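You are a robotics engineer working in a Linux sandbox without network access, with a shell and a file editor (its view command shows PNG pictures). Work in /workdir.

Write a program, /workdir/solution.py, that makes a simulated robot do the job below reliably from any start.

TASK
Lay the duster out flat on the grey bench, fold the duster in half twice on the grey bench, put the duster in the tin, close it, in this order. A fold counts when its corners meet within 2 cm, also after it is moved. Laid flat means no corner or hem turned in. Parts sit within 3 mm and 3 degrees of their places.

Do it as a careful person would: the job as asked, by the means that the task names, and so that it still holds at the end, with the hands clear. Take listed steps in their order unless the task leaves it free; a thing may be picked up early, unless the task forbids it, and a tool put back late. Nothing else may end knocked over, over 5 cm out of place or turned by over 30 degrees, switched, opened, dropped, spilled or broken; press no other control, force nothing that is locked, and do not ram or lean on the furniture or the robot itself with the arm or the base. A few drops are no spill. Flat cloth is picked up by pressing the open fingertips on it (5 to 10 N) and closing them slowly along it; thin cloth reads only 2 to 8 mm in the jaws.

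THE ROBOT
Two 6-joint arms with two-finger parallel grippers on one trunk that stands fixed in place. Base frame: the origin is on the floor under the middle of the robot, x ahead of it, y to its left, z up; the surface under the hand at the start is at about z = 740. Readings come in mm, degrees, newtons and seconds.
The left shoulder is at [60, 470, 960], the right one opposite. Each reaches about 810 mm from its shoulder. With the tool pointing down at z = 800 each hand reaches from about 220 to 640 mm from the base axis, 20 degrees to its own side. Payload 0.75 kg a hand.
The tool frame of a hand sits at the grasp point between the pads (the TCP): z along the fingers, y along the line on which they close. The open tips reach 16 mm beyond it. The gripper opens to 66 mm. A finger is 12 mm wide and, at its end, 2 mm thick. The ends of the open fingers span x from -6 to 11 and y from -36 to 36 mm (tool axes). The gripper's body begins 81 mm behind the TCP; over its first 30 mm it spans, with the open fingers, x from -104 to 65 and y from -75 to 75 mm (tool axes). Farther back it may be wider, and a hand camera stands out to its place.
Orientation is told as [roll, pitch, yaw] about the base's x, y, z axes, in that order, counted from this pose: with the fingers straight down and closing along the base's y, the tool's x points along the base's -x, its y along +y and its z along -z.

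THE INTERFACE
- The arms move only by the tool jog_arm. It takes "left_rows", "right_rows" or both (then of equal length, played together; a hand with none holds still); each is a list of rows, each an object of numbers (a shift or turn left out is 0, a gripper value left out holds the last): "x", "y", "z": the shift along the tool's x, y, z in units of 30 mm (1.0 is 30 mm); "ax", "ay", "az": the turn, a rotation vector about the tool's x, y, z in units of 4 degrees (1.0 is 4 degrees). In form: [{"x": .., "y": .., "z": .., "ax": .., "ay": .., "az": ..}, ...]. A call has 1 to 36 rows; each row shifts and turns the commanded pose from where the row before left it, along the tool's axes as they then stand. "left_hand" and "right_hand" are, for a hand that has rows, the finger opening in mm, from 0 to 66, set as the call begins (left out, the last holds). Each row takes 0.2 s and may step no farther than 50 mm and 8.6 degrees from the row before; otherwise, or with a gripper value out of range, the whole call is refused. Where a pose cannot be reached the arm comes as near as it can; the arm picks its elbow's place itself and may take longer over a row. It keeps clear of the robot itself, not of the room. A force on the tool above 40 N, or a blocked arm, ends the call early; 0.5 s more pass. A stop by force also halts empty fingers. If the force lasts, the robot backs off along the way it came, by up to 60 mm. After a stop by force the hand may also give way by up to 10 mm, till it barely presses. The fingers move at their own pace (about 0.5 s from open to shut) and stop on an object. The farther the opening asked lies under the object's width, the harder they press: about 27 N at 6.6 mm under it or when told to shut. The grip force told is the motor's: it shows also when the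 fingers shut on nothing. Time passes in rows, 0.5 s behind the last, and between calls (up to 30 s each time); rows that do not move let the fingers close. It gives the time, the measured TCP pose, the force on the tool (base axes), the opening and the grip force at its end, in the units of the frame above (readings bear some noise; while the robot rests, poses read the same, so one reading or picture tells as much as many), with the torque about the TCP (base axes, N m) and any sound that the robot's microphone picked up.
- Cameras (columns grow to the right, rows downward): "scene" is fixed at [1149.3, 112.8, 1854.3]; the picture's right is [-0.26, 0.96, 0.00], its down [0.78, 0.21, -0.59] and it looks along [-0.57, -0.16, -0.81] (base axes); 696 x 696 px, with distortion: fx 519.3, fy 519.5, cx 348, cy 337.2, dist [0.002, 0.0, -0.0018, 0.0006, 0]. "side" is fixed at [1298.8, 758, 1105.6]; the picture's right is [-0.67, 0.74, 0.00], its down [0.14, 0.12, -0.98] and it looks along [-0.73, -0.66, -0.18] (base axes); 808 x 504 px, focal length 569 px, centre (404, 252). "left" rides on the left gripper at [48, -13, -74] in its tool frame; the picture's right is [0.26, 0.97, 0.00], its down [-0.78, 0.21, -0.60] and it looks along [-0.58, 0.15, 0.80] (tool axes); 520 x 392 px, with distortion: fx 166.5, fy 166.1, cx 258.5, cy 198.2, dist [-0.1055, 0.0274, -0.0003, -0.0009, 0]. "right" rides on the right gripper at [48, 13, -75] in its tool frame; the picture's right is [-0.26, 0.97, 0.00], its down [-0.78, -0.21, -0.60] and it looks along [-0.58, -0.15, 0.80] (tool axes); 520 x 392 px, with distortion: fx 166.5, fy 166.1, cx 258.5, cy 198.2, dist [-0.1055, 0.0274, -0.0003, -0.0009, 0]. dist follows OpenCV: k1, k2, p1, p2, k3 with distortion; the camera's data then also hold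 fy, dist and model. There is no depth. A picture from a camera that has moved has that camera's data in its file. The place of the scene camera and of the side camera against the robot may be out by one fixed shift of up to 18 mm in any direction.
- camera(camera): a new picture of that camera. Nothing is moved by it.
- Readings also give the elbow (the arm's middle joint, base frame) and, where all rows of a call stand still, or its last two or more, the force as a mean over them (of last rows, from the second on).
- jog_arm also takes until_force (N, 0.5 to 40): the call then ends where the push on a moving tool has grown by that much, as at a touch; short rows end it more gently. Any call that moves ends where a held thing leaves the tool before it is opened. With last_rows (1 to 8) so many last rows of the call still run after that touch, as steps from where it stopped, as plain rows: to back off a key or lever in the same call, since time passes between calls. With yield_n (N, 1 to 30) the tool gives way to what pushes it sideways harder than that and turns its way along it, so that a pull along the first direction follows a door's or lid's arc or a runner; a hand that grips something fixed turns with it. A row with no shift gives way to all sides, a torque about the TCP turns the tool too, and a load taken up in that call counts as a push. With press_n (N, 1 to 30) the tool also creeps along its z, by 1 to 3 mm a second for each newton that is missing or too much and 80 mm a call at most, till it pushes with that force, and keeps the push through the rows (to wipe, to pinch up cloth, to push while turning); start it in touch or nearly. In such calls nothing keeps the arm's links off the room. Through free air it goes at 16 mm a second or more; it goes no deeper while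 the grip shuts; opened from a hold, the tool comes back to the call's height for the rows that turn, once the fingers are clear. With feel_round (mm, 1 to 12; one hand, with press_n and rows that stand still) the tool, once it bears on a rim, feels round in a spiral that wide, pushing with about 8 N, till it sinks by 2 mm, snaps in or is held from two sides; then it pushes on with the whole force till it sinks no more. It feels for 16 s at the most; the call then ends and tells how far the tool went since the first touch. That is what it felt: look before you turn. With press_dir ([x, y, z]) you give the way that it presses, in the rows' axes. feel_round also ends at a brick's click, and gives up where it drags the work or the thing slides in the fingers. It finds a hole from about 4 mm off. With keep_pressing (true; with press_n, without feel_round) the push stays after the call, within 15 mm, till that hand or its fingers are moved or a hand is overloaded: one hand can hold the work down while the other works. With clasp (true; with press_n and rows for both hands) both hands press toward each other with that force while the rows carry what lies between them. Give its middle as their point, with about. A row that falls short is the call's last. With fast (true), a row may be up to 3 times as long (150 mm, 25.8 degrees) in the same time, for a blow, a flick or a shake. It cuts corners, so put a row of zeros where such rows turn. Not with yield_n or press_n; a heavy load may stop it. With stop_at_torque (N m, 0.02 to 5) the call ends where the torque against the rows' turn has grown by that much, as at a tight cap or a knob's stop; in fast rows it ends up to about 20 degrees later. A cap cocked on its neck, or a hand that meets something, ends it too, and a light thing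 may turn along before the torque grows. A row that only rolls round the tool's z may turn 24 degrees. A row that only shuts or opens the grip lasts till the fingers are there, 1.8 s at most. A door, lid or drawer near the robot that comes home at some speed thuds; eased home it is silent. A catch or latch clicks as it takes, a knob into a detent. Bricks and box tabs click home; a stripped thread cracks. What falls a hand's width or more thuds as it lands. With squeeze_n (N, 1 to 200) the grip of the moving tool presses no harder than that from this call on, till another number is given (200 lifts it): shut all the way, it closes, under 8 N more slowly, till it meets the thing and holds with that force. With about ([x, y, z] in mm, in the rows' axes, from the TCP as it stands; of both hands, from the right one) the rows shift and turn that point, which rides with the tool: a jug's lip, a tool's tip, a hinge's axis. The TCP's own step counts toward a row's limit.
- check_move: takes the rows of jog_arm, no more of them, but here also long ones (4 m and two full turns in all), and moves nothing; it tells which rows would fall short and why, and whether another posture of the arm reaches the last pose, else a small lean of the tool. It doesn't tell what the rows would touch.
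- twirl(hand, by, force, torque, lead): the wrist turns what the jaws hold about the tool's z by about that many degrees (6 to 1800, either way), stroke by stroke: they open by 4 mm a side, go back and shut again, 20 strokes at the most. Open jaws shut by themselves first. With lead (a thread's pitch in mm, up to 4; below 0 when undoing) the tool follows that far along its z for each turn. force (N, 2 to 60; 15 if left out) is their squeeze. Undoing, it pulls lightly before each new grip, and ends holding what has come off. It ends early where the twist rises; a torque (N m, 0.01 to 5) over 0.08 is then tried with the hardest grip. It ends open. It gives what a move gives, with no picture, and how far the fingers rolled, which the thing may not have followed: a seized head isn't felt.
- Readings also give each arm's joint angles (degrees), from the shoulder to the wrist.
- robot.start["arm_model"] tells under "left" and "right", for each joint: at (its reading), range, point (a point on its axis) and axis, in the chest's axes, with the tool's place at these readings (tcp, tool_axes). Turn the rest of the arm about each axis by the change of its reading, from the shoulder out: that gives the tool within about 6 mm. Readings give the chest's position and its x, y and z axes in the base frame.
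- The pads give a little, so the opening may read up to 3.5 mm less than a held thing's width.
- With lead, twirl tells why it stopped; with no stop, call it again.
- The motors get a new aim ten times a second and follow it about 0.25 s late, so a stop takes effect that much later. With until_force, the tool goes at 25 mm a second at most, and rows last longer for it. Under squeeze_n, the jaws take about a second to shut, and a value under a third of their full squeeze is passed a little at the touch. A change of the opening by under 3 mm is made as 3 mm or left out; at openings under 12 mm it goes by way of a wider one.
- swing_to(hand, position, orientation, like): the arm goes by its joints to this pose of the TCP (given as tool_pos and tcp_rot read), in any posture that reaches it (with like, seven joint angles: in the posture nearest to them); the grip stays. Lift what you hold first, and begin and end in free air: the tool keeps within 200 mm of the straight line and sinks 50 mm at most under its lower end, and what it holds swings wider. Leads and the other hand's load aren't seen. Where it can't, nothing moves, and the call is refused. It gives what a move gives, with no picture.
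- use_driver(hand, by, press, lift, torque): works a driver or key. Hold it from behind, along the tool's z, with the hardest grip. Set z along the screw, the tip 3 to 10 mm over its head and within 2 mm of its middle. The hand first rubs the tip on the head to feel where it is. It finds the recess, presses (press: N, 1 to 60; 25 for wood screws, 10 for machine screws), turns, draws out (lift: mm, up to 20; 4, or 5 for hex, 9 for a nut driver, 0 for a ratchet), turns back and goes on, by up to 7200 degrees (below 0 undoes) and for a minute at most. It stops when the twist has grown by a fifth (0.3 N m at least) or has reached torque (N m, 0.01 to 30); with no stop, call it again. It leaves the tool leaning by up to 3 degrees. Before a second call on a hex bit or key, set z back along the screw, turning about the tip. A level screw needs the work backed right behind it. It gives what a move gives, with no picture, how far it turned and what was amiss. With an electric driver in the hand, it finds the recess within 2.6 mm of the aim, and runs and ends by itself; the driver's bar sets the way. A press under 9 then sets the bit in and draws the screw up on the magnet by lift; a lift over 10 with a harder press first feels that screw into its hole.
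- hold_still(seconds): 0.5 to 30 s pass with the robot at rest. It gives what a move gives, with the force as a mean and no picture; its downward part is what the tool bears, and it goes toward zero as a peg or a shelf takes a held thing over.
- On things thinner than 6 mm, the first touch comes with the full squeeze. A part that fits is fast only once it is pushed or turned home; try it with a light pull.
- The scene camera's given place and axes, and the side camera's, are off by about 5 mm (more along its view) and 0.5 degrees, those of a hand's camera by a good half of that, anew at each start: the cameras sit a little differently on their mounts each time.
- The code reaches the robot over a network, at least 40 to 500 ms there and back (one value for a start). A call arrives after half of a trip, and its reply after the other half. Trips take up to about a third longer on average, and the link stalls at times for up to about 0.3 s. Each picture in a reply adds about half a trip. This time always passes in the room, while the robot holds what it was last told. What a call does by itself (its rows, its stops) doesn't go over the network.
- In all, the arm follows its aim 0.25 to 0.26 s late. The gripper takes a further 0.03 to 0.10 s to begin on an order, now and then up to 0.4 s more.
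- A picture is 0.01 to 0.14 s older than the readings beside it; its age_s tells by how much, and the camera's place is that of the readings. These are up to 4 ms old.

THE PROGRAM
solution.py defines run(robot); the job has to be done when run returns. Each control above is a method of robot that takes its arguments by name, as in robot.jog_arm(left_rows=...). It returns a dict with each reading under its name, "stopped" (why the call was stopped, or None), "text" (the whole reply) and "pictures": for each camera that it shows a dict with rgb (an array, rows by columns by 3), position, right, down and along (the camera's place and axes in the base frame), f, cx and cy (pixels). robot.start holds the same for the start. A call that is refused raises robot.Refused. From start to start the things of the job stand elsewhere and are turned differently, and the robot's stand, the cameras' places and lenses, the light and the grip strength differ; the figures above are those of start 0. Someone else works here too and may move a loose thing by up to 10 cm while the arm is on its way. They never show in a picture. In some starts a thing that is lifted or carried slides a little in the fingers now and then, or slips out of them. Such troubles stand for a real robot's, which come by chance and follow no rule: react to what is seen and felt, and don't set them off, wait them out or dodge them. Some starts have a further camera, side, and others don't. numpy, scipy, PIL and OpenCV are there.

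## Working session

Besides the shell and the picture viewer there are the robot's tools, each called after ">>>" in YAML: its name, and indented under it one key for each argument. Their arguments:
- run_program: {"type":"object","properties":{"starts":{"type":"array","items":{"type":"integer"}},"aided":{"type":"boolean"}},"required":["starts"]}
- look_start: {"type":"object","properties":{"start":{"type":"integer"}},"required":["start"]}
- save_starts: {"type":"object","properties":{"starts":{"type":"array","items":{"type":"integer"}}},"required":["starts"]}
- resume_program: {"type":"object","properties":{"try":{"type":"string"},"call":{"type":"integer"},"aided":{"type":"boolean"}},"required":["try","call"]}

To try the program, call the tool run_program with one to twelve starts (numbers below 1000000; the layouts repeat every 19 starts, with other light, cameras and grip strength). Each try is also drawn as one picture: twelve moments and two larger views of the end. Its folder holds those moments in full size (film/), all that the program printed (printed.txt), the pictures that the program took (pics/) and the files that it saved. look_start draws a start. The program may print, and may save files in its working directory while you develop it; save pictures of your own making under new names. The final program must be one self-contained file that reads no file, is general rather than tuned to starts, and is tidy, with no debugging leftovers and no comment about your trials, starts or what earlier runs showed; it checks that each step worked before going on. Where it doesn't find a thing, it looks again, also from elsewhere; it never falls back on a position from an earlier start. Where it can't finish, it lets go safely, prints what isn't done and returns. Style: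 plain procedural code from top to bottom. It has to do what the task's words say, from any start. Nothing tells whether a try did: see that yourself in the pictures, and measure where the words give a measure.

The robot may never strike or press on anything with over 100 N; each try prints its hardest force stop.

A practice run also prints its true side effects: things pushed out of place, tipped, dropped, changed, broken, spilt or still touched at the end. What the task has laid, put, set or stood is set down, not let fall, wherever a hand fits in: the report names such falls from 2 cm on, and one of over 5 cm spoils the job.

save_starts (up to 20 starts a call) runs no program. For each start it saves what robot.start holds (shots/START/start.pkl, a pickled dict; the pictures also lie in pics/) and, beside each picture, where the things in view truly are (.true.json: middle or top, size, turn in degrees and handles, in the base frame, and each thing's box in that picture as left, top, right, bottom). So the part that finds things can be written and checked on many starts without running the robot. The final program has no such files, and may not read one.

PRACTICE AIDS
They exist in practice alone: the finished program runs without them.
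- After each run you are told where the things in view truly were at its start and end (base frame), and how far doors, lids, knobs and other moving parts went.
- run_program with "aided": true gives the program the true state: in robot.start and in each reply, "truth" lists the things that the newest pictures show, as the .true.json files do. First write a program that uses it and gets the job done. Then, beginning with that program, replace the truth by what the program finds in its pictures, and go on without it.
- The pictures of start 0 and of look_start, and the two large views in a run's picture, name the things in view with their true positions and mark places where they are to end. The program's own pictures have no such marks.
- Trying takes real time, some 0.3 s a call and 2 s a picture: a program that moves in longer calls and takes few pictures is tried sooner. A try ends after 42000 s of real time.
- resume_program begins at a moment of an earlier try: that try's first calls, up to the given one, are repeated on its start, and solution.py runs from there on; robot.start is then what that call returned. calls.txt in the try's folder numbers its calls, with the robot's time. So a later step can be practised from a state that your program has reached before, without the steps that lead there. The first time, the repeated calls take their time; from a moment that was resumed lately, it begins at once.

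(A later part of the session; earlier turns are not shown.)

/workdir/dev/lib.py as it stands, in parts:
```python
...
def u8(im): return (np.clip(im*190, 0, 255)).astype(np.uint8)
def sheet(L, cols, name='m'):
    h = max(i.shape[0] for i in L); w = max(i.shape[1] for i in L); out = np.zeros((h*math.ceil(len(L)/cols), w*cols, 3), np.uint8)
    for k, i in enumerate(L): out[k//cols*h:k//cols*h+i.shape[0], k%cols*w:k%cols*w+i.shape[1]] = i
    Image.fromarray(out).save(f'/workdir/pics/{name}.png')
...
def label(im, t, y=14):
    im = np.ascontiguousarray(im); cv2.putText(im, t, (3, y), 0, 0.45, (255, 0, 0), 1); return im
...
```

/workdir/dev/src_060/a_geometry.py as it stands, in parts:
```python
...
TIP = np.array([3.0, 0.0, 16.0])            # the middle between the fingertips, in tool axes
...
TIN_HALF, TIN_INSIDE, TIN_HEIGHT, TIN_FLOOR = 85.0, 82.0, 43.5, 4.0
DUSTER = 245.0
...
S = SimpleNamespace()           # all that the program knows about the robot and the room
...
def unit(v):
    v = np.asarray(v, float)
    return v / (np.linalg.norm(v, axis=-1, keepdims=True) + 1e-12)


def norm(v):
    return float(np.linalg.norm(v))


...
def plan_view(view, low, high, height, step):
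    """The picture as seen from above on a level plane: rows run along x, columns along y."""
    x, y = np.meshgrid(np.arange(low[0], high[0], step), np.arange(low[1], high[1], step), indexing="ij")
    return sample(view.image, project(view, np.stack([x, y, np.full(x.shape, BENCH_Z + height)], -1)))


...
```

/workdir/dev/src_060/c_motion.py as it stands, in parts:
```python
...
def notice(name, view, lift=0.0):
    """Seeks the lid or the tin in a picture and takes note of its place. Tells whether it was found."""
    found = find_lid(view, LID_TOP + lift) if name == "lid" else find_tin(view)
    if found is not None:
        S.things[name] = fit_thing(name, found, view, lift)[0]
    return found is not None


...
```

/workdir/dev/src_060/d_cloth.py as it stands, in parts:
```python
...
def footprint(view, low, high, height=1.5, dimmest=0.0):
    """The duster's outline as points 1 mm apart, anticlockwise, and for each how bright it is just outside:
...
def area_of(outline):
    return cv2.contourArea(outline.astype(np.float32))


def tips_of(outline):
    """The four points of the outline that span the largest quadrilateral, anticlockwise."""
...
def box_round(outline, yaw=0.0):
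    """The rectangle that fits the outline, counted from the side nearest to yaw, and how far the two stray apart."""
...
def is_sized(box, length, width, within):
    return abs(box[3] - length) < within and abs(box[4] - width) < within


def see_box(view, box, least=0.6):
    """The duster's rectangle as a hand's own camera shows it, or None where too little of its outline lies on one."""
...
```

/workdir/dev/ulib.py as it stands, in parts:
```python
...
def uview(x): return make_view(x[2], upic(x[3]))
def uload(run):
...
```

View /workdir/runs/063_start261/film.png

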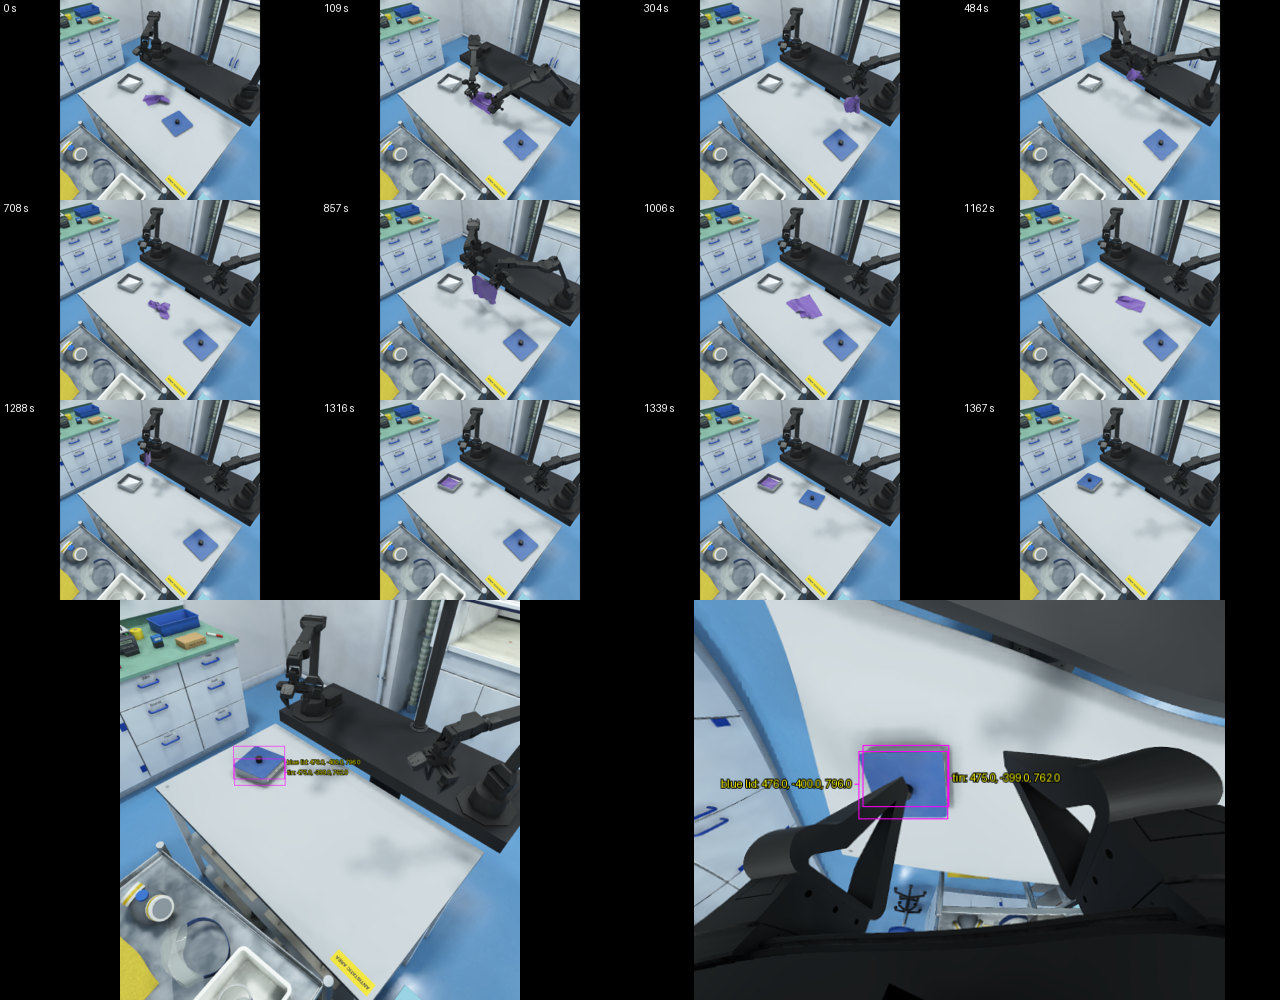

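```bash
cd /workdir; cat > dev/t99.py <<'EOF'
# for each try: the last flat state, the strip, the packet on the bench and in the tin
exec(open('/workdir/dev/ulib.py').read())
L=[]; W=215
for run in sys.argv[1:]:
    F=uload(run); R=pickle.load(open(f'/tmp/out_{run}.pkl','rb'))
    sc=[(i,x,o,)+box_round(o) for i,(x,o) in enumerate(R) if i>14 and o is not None and x[2]=='scene']
    flats=[e for e in sc if is_sized(e[3],DUSTER,DUSTER,13) and e[4]<13]; flat=flats[-1]
    pk=[e for e in sc if e[0]>flat[0] and max(e[3][3:])<165 and R[e[0]+1][0][2]=='left'][0]
    st=[e for e in sc if flat[0]<e[0]<pk[0]][-1]
    def pv(x,mid,t,span=300,h=1.5): return label(u8(plan_view(uview(x),mid-span/2,mid+span/2-.1,h,span/W)),t)
    tips=tips_of(flat[2]); sides=np.linalg.norm(tips-np.roll(tips,1,0),axis=1)
    v=uview(R[st[0]+1][0]); sb=see_box(v,st[3])
    v2=uview(R[pk[0]+1][0]); o=footprint(v2,pk[3][:2]-200,pk[3][:2]+200,3.0)[0]; s2=np.array(cv2.minAreaRect(o.astype(np.float32))[1])
    inn=[x for x,_ in R[pk[0]:] if x[2]=='right' and 150<(lambda v:(v.tcp+v.tool@TIP)[2]-740)(uview(x))<175 and uview(x).tool[2,2]<-0.97][-1]
    v3=uview(inn); mid=(v3.tcp+v3.tool@TIP)[:2]+22*unit(v3.tool[:2,0]); o3=footprint(v3,mid-200,mid+200,TIN_FLOOR+4,dimmest=0.62)[0]; s3=np.array(cv2.minAreaRect(o3.astype(np.float32))[1])
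    print(run[-3:],'flat',flat[1][:2],flat[3][3:],f'stray {flat[4]:.0f}','sides',sides.round(),'| strip',sb[3:],'| packet',s2,f'{area_of(o)/s2.prod():.2f}','| in tin',s3,f'{area_of(o3)/s3.prod():.2f}','| flat seen at',[round(e[1][1]) for e in flats],flush=True)
    L+=[pv(flat[1],flat[3][:2],f'{run[-3:]} flat'),pv(R[st[0]+1][0],sb[:2],'strip'),pv(R[pk[0]+1][0],pk[3][:2],'packet',200,3.0),pv(inn,mid,'in tin',200,8.0)]
sheet(L,8,'check063')
EOF
python3 dev/t99.py 063_start2{53..64}
```

```text
253 flat (529, 810.3) [238.3 243.2] stray 5 sides [238. 233. 241. 234.] | strip [121.4 244.6] | packet [127.2 123. ] 0.96 | in tin [127.2 125.8] 0.94 | flat seen at [239, 692, 744, 760, 810]
254 flat (584, 853.4) [240.9 241.8] stray 4 sides [239. 242. 236. 238.] | strip [120.6 241. ] | packet [124.  126.1] 0.96 | in tin [122.5 127.5] 0.97 | flat seen at [424, 479, 838, 853]
255 flat (249, 382.2) [235.  240.4] stray 10 sides [246. 238. 239. 242.] | strip [115.3 241.1] | packet [124.3 125.7] 0.96 | in tin [122.7 127.1] 0.96 | flat seen at [382]
256 flat (445, 746.5) [235. 238.] stray 11 sides [240. 228. 235. 234.] | strip [119.2 235.9] | packet [126.3 124.8] 0.95 | in tin [125.7 127.2] 0.96 | flat seen at [352, 729, 746]
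257 flat (175, 330.4) [238.6 239.5] stray 6 sides [239. 238. 233. 228.] | strip [120.9 244. ] | packet [124.3 123.3] 0.96 | in tin [123.8 123.3] 0.96 | flat seen at [330]
258 flat (345, 577.9) [239.1 238.5] stray 7 sides [236. 234. 235. 236.] | strip [121.4 245.8] | packet [121.8 125. ] 0.97 | in tin [126.3 121.2] 0.96 | flat seen at [133, 151, 560, 578]
259 flat (94, 166.0) [239.9 241.6] stray 6 sides [238. 238. 242. 236.] | strip [118.4 243.2] | packet [126.4 124.2] 0.96 | in tin [127.3 123.6] 0.96 | flat seen at [166]
260 flat (356, 553.5) [237.1 240.1] stray 12 sides [226. 239. 240. 238.] | strip [121.4 245. ] | packet [128.9 126. ] 0.94 | in tin [123.8 128.8] 0.96 | flat seen at [210, 554]
261 flat (702, 1039.8) [234.1 240.3] stray 6 sides [237. 241. 235. 237.] | strip [116.8 235.8] | packet [124.1 123.8] 0.97 | in tin [125.3 127. ] 0.96 | flat seen at [155, 1023, 1040]
262 flat (379, 577.3) [238.1 240.7] stray 7 sides [237. 236. 239. 230.] | strip [120.3 240.8] | packet [123.1 123.7] 0.97 | in tin [123.5 128.1] 0.96 | flat seen at [506, 521, 577]
263 flat (206, 329.2) [243.5 243.5] stray 4 sides [240. 239. 241. 239.] | strip [122.3 243.4] | packet [127.1 122.8] 0.96 | in tin [125.3 126.2] 0.97 | flat seen at [329]
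264 flat (1950, 2965.8) [235.3 242.9] stray 12 sides [231. 226. 240. 242.] | strip [116.7 245.3] | packet [124.7 127.2] 0.97 | in tin [127.2 122.2] 0.97 | flat seen at [258, 273, 540, 1192, 1224, 2852, 2934, 2966]
```

View /workdir/pics/check063.png

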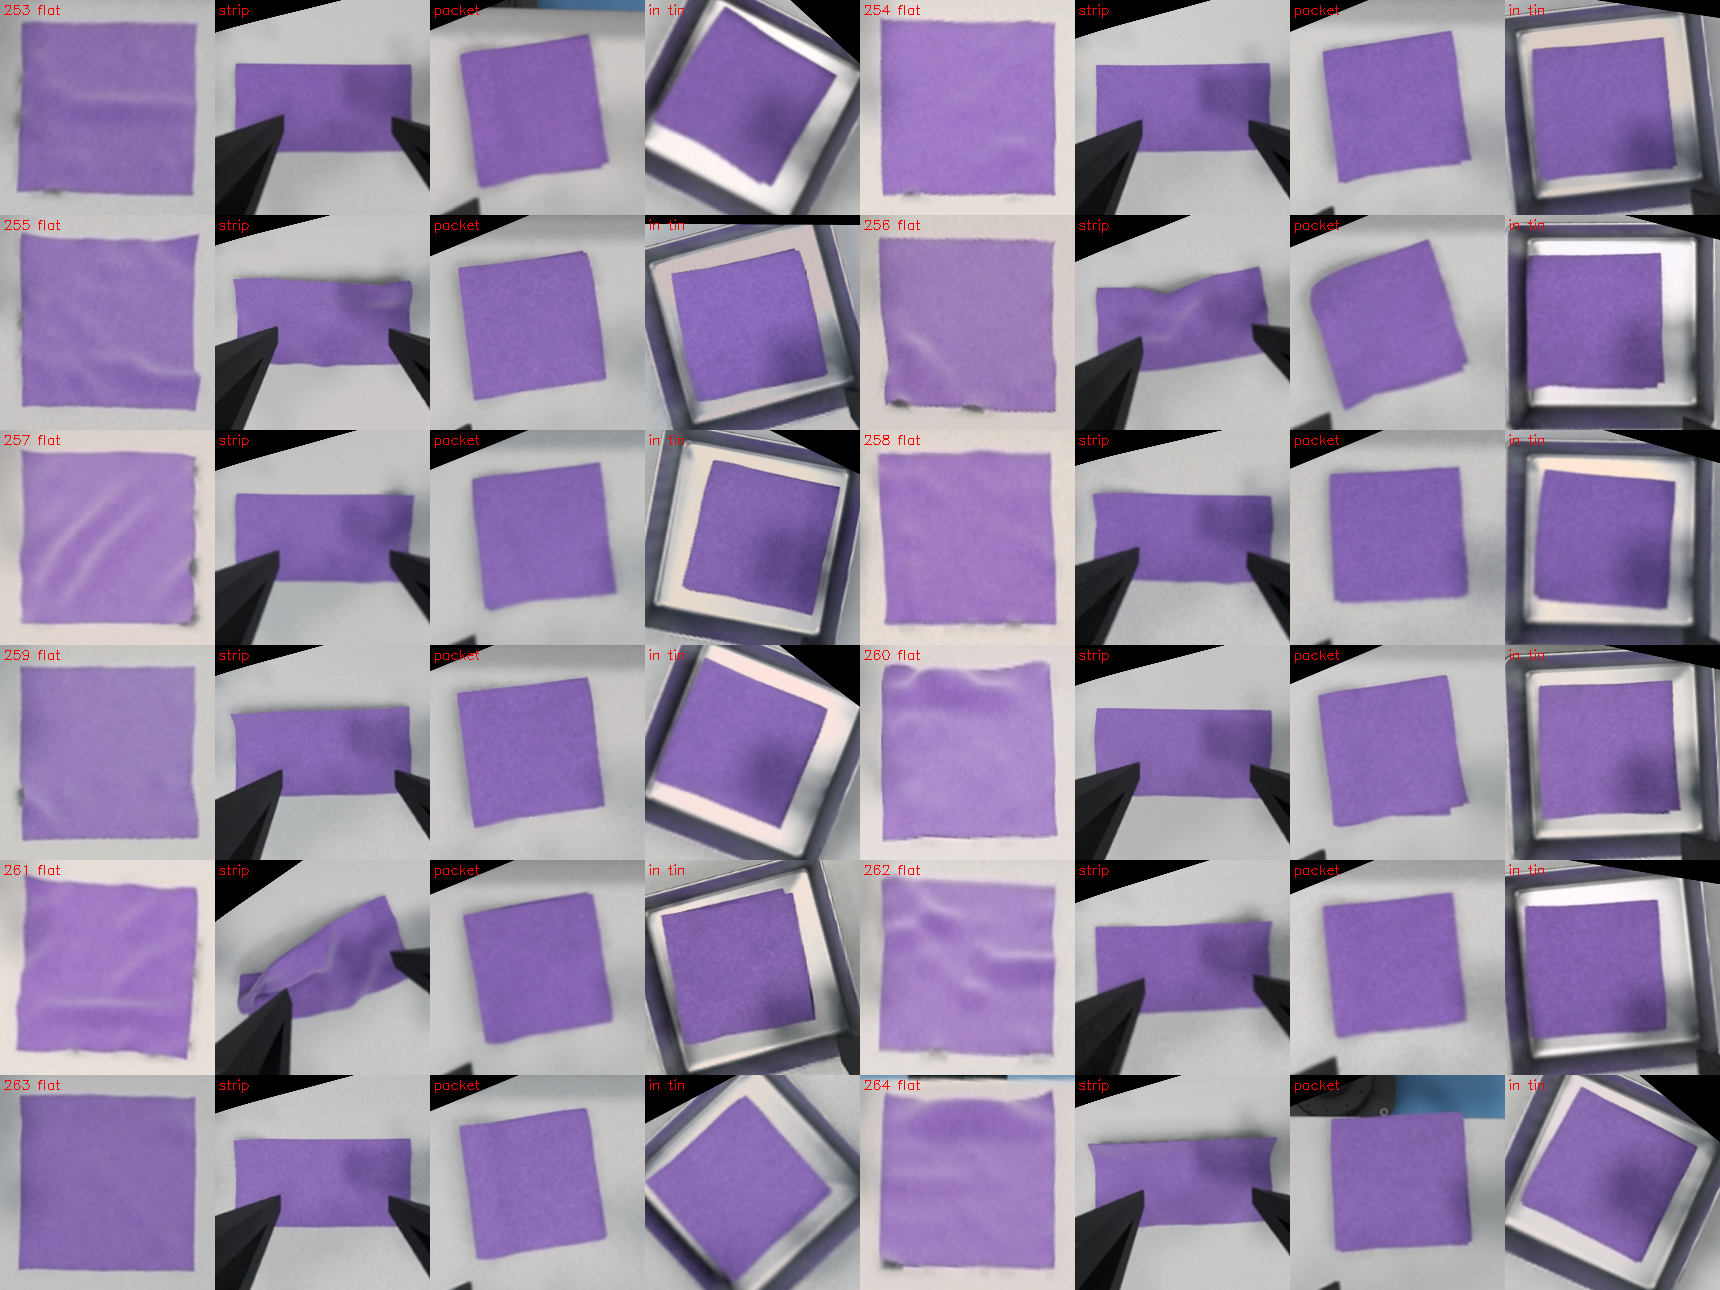

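```bash
cd /workdir; cat > dev/t100.py <<'EOF'
# the scene pictures that follow each flat state, up to the packet or to the next laying out
exec(open('/workdir/dev/ulib.py').read())
L=[]; W=130; N=13
for run in sys.argv[1:]:
    F=uload(run); R=pickle.load(open(f'/tmp/out_{run}.pkl','rb'))
    sc=[(i,x,o,)+box_round(o) for i,(x,o) in enumerate(R) if i>14 and o is not None and x[2]=='scene']
    isflat=lambda e:is_sized(e[3],DUSTER,DUSTER,13) and e[4]<13
    for k,e in enumerate(sc[:-1]):
        if isflat(e) and R[e[0]+1][0][2]=='left' and not isflat(sc[k+1]):
            row=[]; last=-99
            for f in sc[k:]:
                if f[1][1]-last>4 and len(row)<N//2:
                    mid=f[2].mean(0); row.append(label(u8(plan_view(uview(f[1]),mid-170,mid+169.9,1.5,340/W)),f'{run[-3:]} {f[1][1]:.0f}s')); last=f[1][1]
            L+=row+[np.zeros((W,W,3),np.uint8)]*(N//2-len(row))
sheet(L,12,'after063')
EOF
python3 dev/t100.py 063_start2{53,54,56,58,60,61,62,64}
cat > dev/t101.py <<'EOF'
exec(open('/workdir/dev/ulib.py').read())
run=sys.argv[1]; F=uload(run); last=dict(S.things); t0=-99
for x in F:
    if x[2]=='scene' and x[1]-t0>25:
        t0=x[1]; v=uview(x)
        for n in ('lid','tin'):
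            if notice(n,v) and norm((S.things[n]-last[n])[:2])>6: print(x[:2],n,last[n],'->',S.things[n]); last[n]=S.things[n].copy()
EOF
python3 dev/t101.py 063_start261
```

```text
(80, 96.7) lid [505.5 196.4 -12. ] -> [524.8 417.5  -7. ]
(913, 1351.5) lid [524.8 417.5  -7. ] -> [347.7  11.   16. ]
```

View /workdir/pics/after063.png

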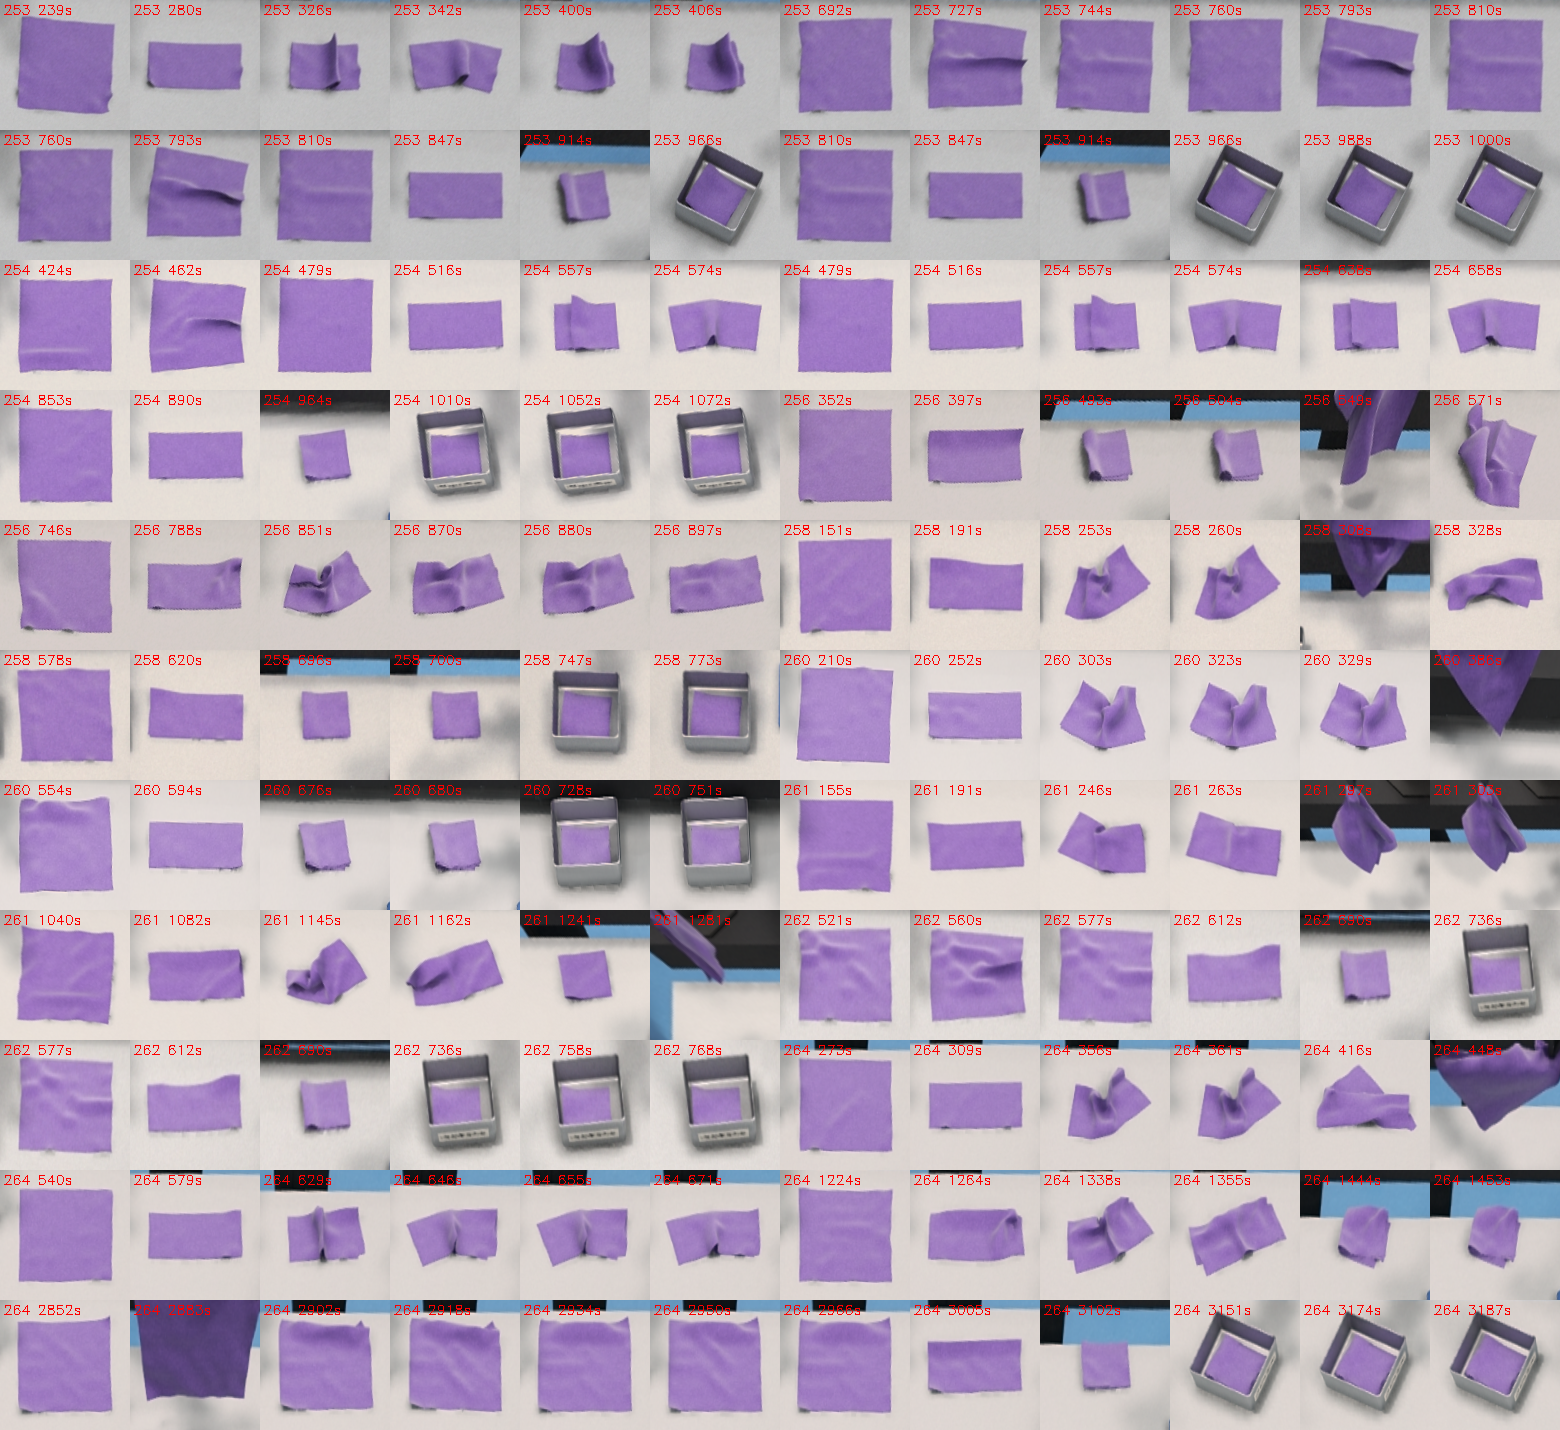

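```bash
cd /workdir; cat > dev/t102.py <<'EOF'
exec(open('/workdir/dev/ulib.py').read())
F=uload('063_start261'); L=[]
for x in F:
    if 260<x[1]<470 and len(L)<30:
        im=np.array(Image.open(x[3]).convert('RGB'))
        im=cv2.resize(im[130:480,180:646] if x[2]=='scene' else im,(300,226))
        L.append(label(im,f'{x[0]} {x[1]:.0f}s {x[2]}'))
sheet(L,6,'m261')
EOF
python3 dev/t102.py; awk '$2>262 && $2<375' runs/063_start261/calls.txt | awk '{printf "%s:%s:%s ",$1,$2,substr($4,1,3)}'
```

```text
180:263.1:jog 181:263.1:cam 182:266.7:jog 183:266.8:cam 184:268.9:jog 185:269.7:jog 186:270.9:jog 187:272.6:jog 188:273.6:jog 189:274.8:jog 190:274.8:cam 191:276.6:jog 192:278.1:jog 193:278.9:jog 194:279.9:jog 195:281.4:jog 196:282.9:jog 197:284.1:jog 198:285.1:jog 199:285.8:jog 200:286.7:jog 201:287.5:jog 202:288.9:jog 203:291.4:jog 204:292.8:jog 205:294.6:jog 206:297.0:jog 207:297.1:cam 208:299.9:jog 209:301.7:jog 210:303.1:jog 211:303.1:cam 212:303.9:cam 213:304.3:cam 214:307.4:jog 215:309.2:jog 216:310.0:jog 217:311.1:jog 218:312.9:jog 219:313.9:jog 220:314.9:jog 221:315.8:jog 222:316.8:jog 223:317.8:jog 224:318.7:jog 225:319.5:jog 226:320.5:jog 227:321.6:jog 228:322.6:jog 229:323.7:jog 230:325.3:jog 231:333.2:jog 232:336.8:jog 233:339.2:jog 234:341.0:jog 235:343.8:jog 236:343.9:cam 237:346.9:jog 238:348.6:jog 239:349.4:jog 240:350.2:jog 241:351.4:jog 242:353.1:jog 243:354.1:jog 244:355.1:jog 245:356.0:jog 246:357.0:jog 247:358.0:jog 248:358.9:jog 249:359.7:jog 250:360.6:jog 251:361.6:jog 252:362.4:jog 253:363.4:jog 254:365.0:jog 255:372.9:jog 
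```

View /workdir/pics/m261.png

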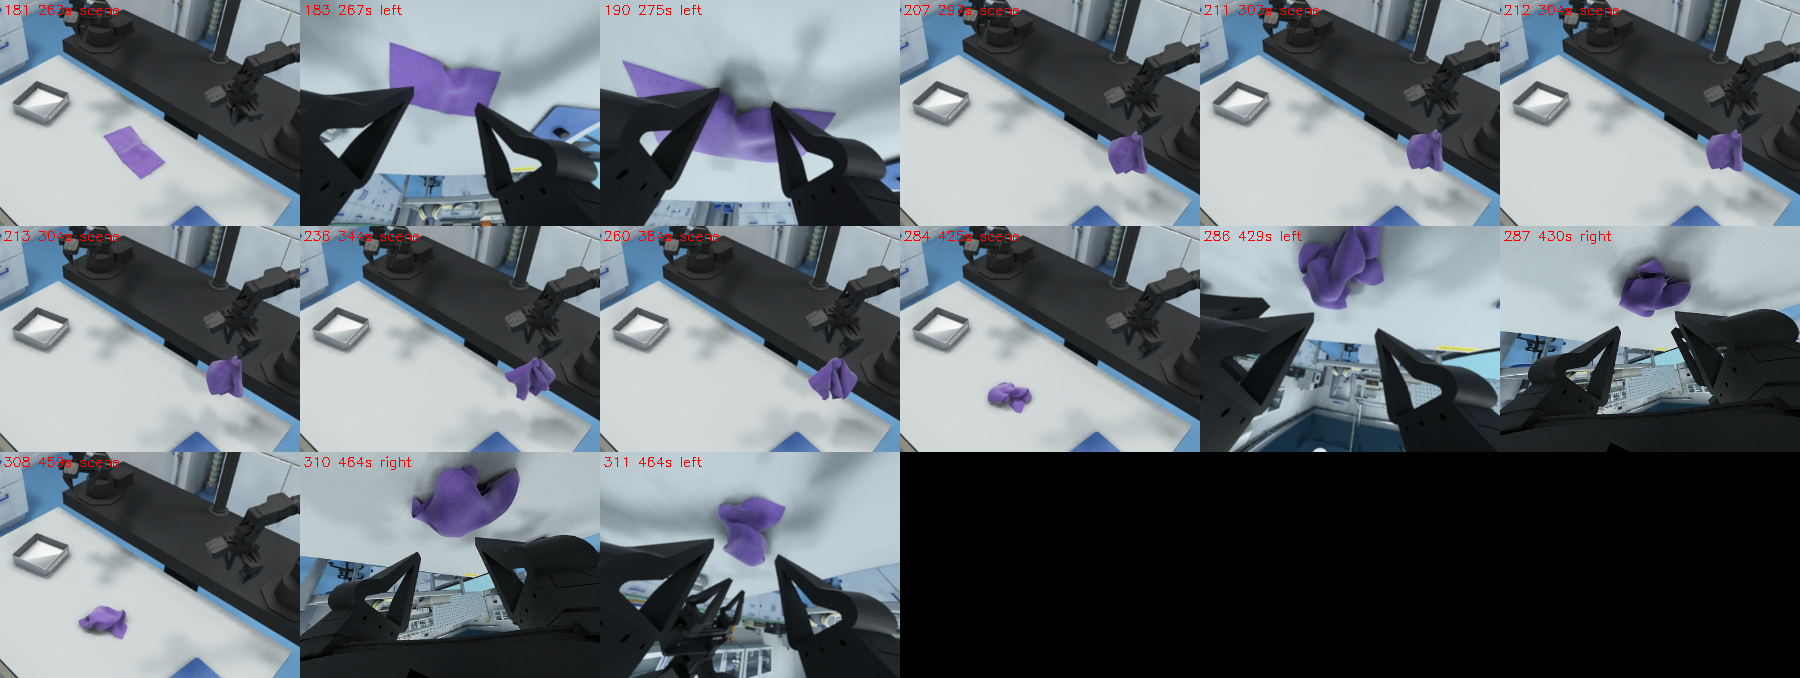

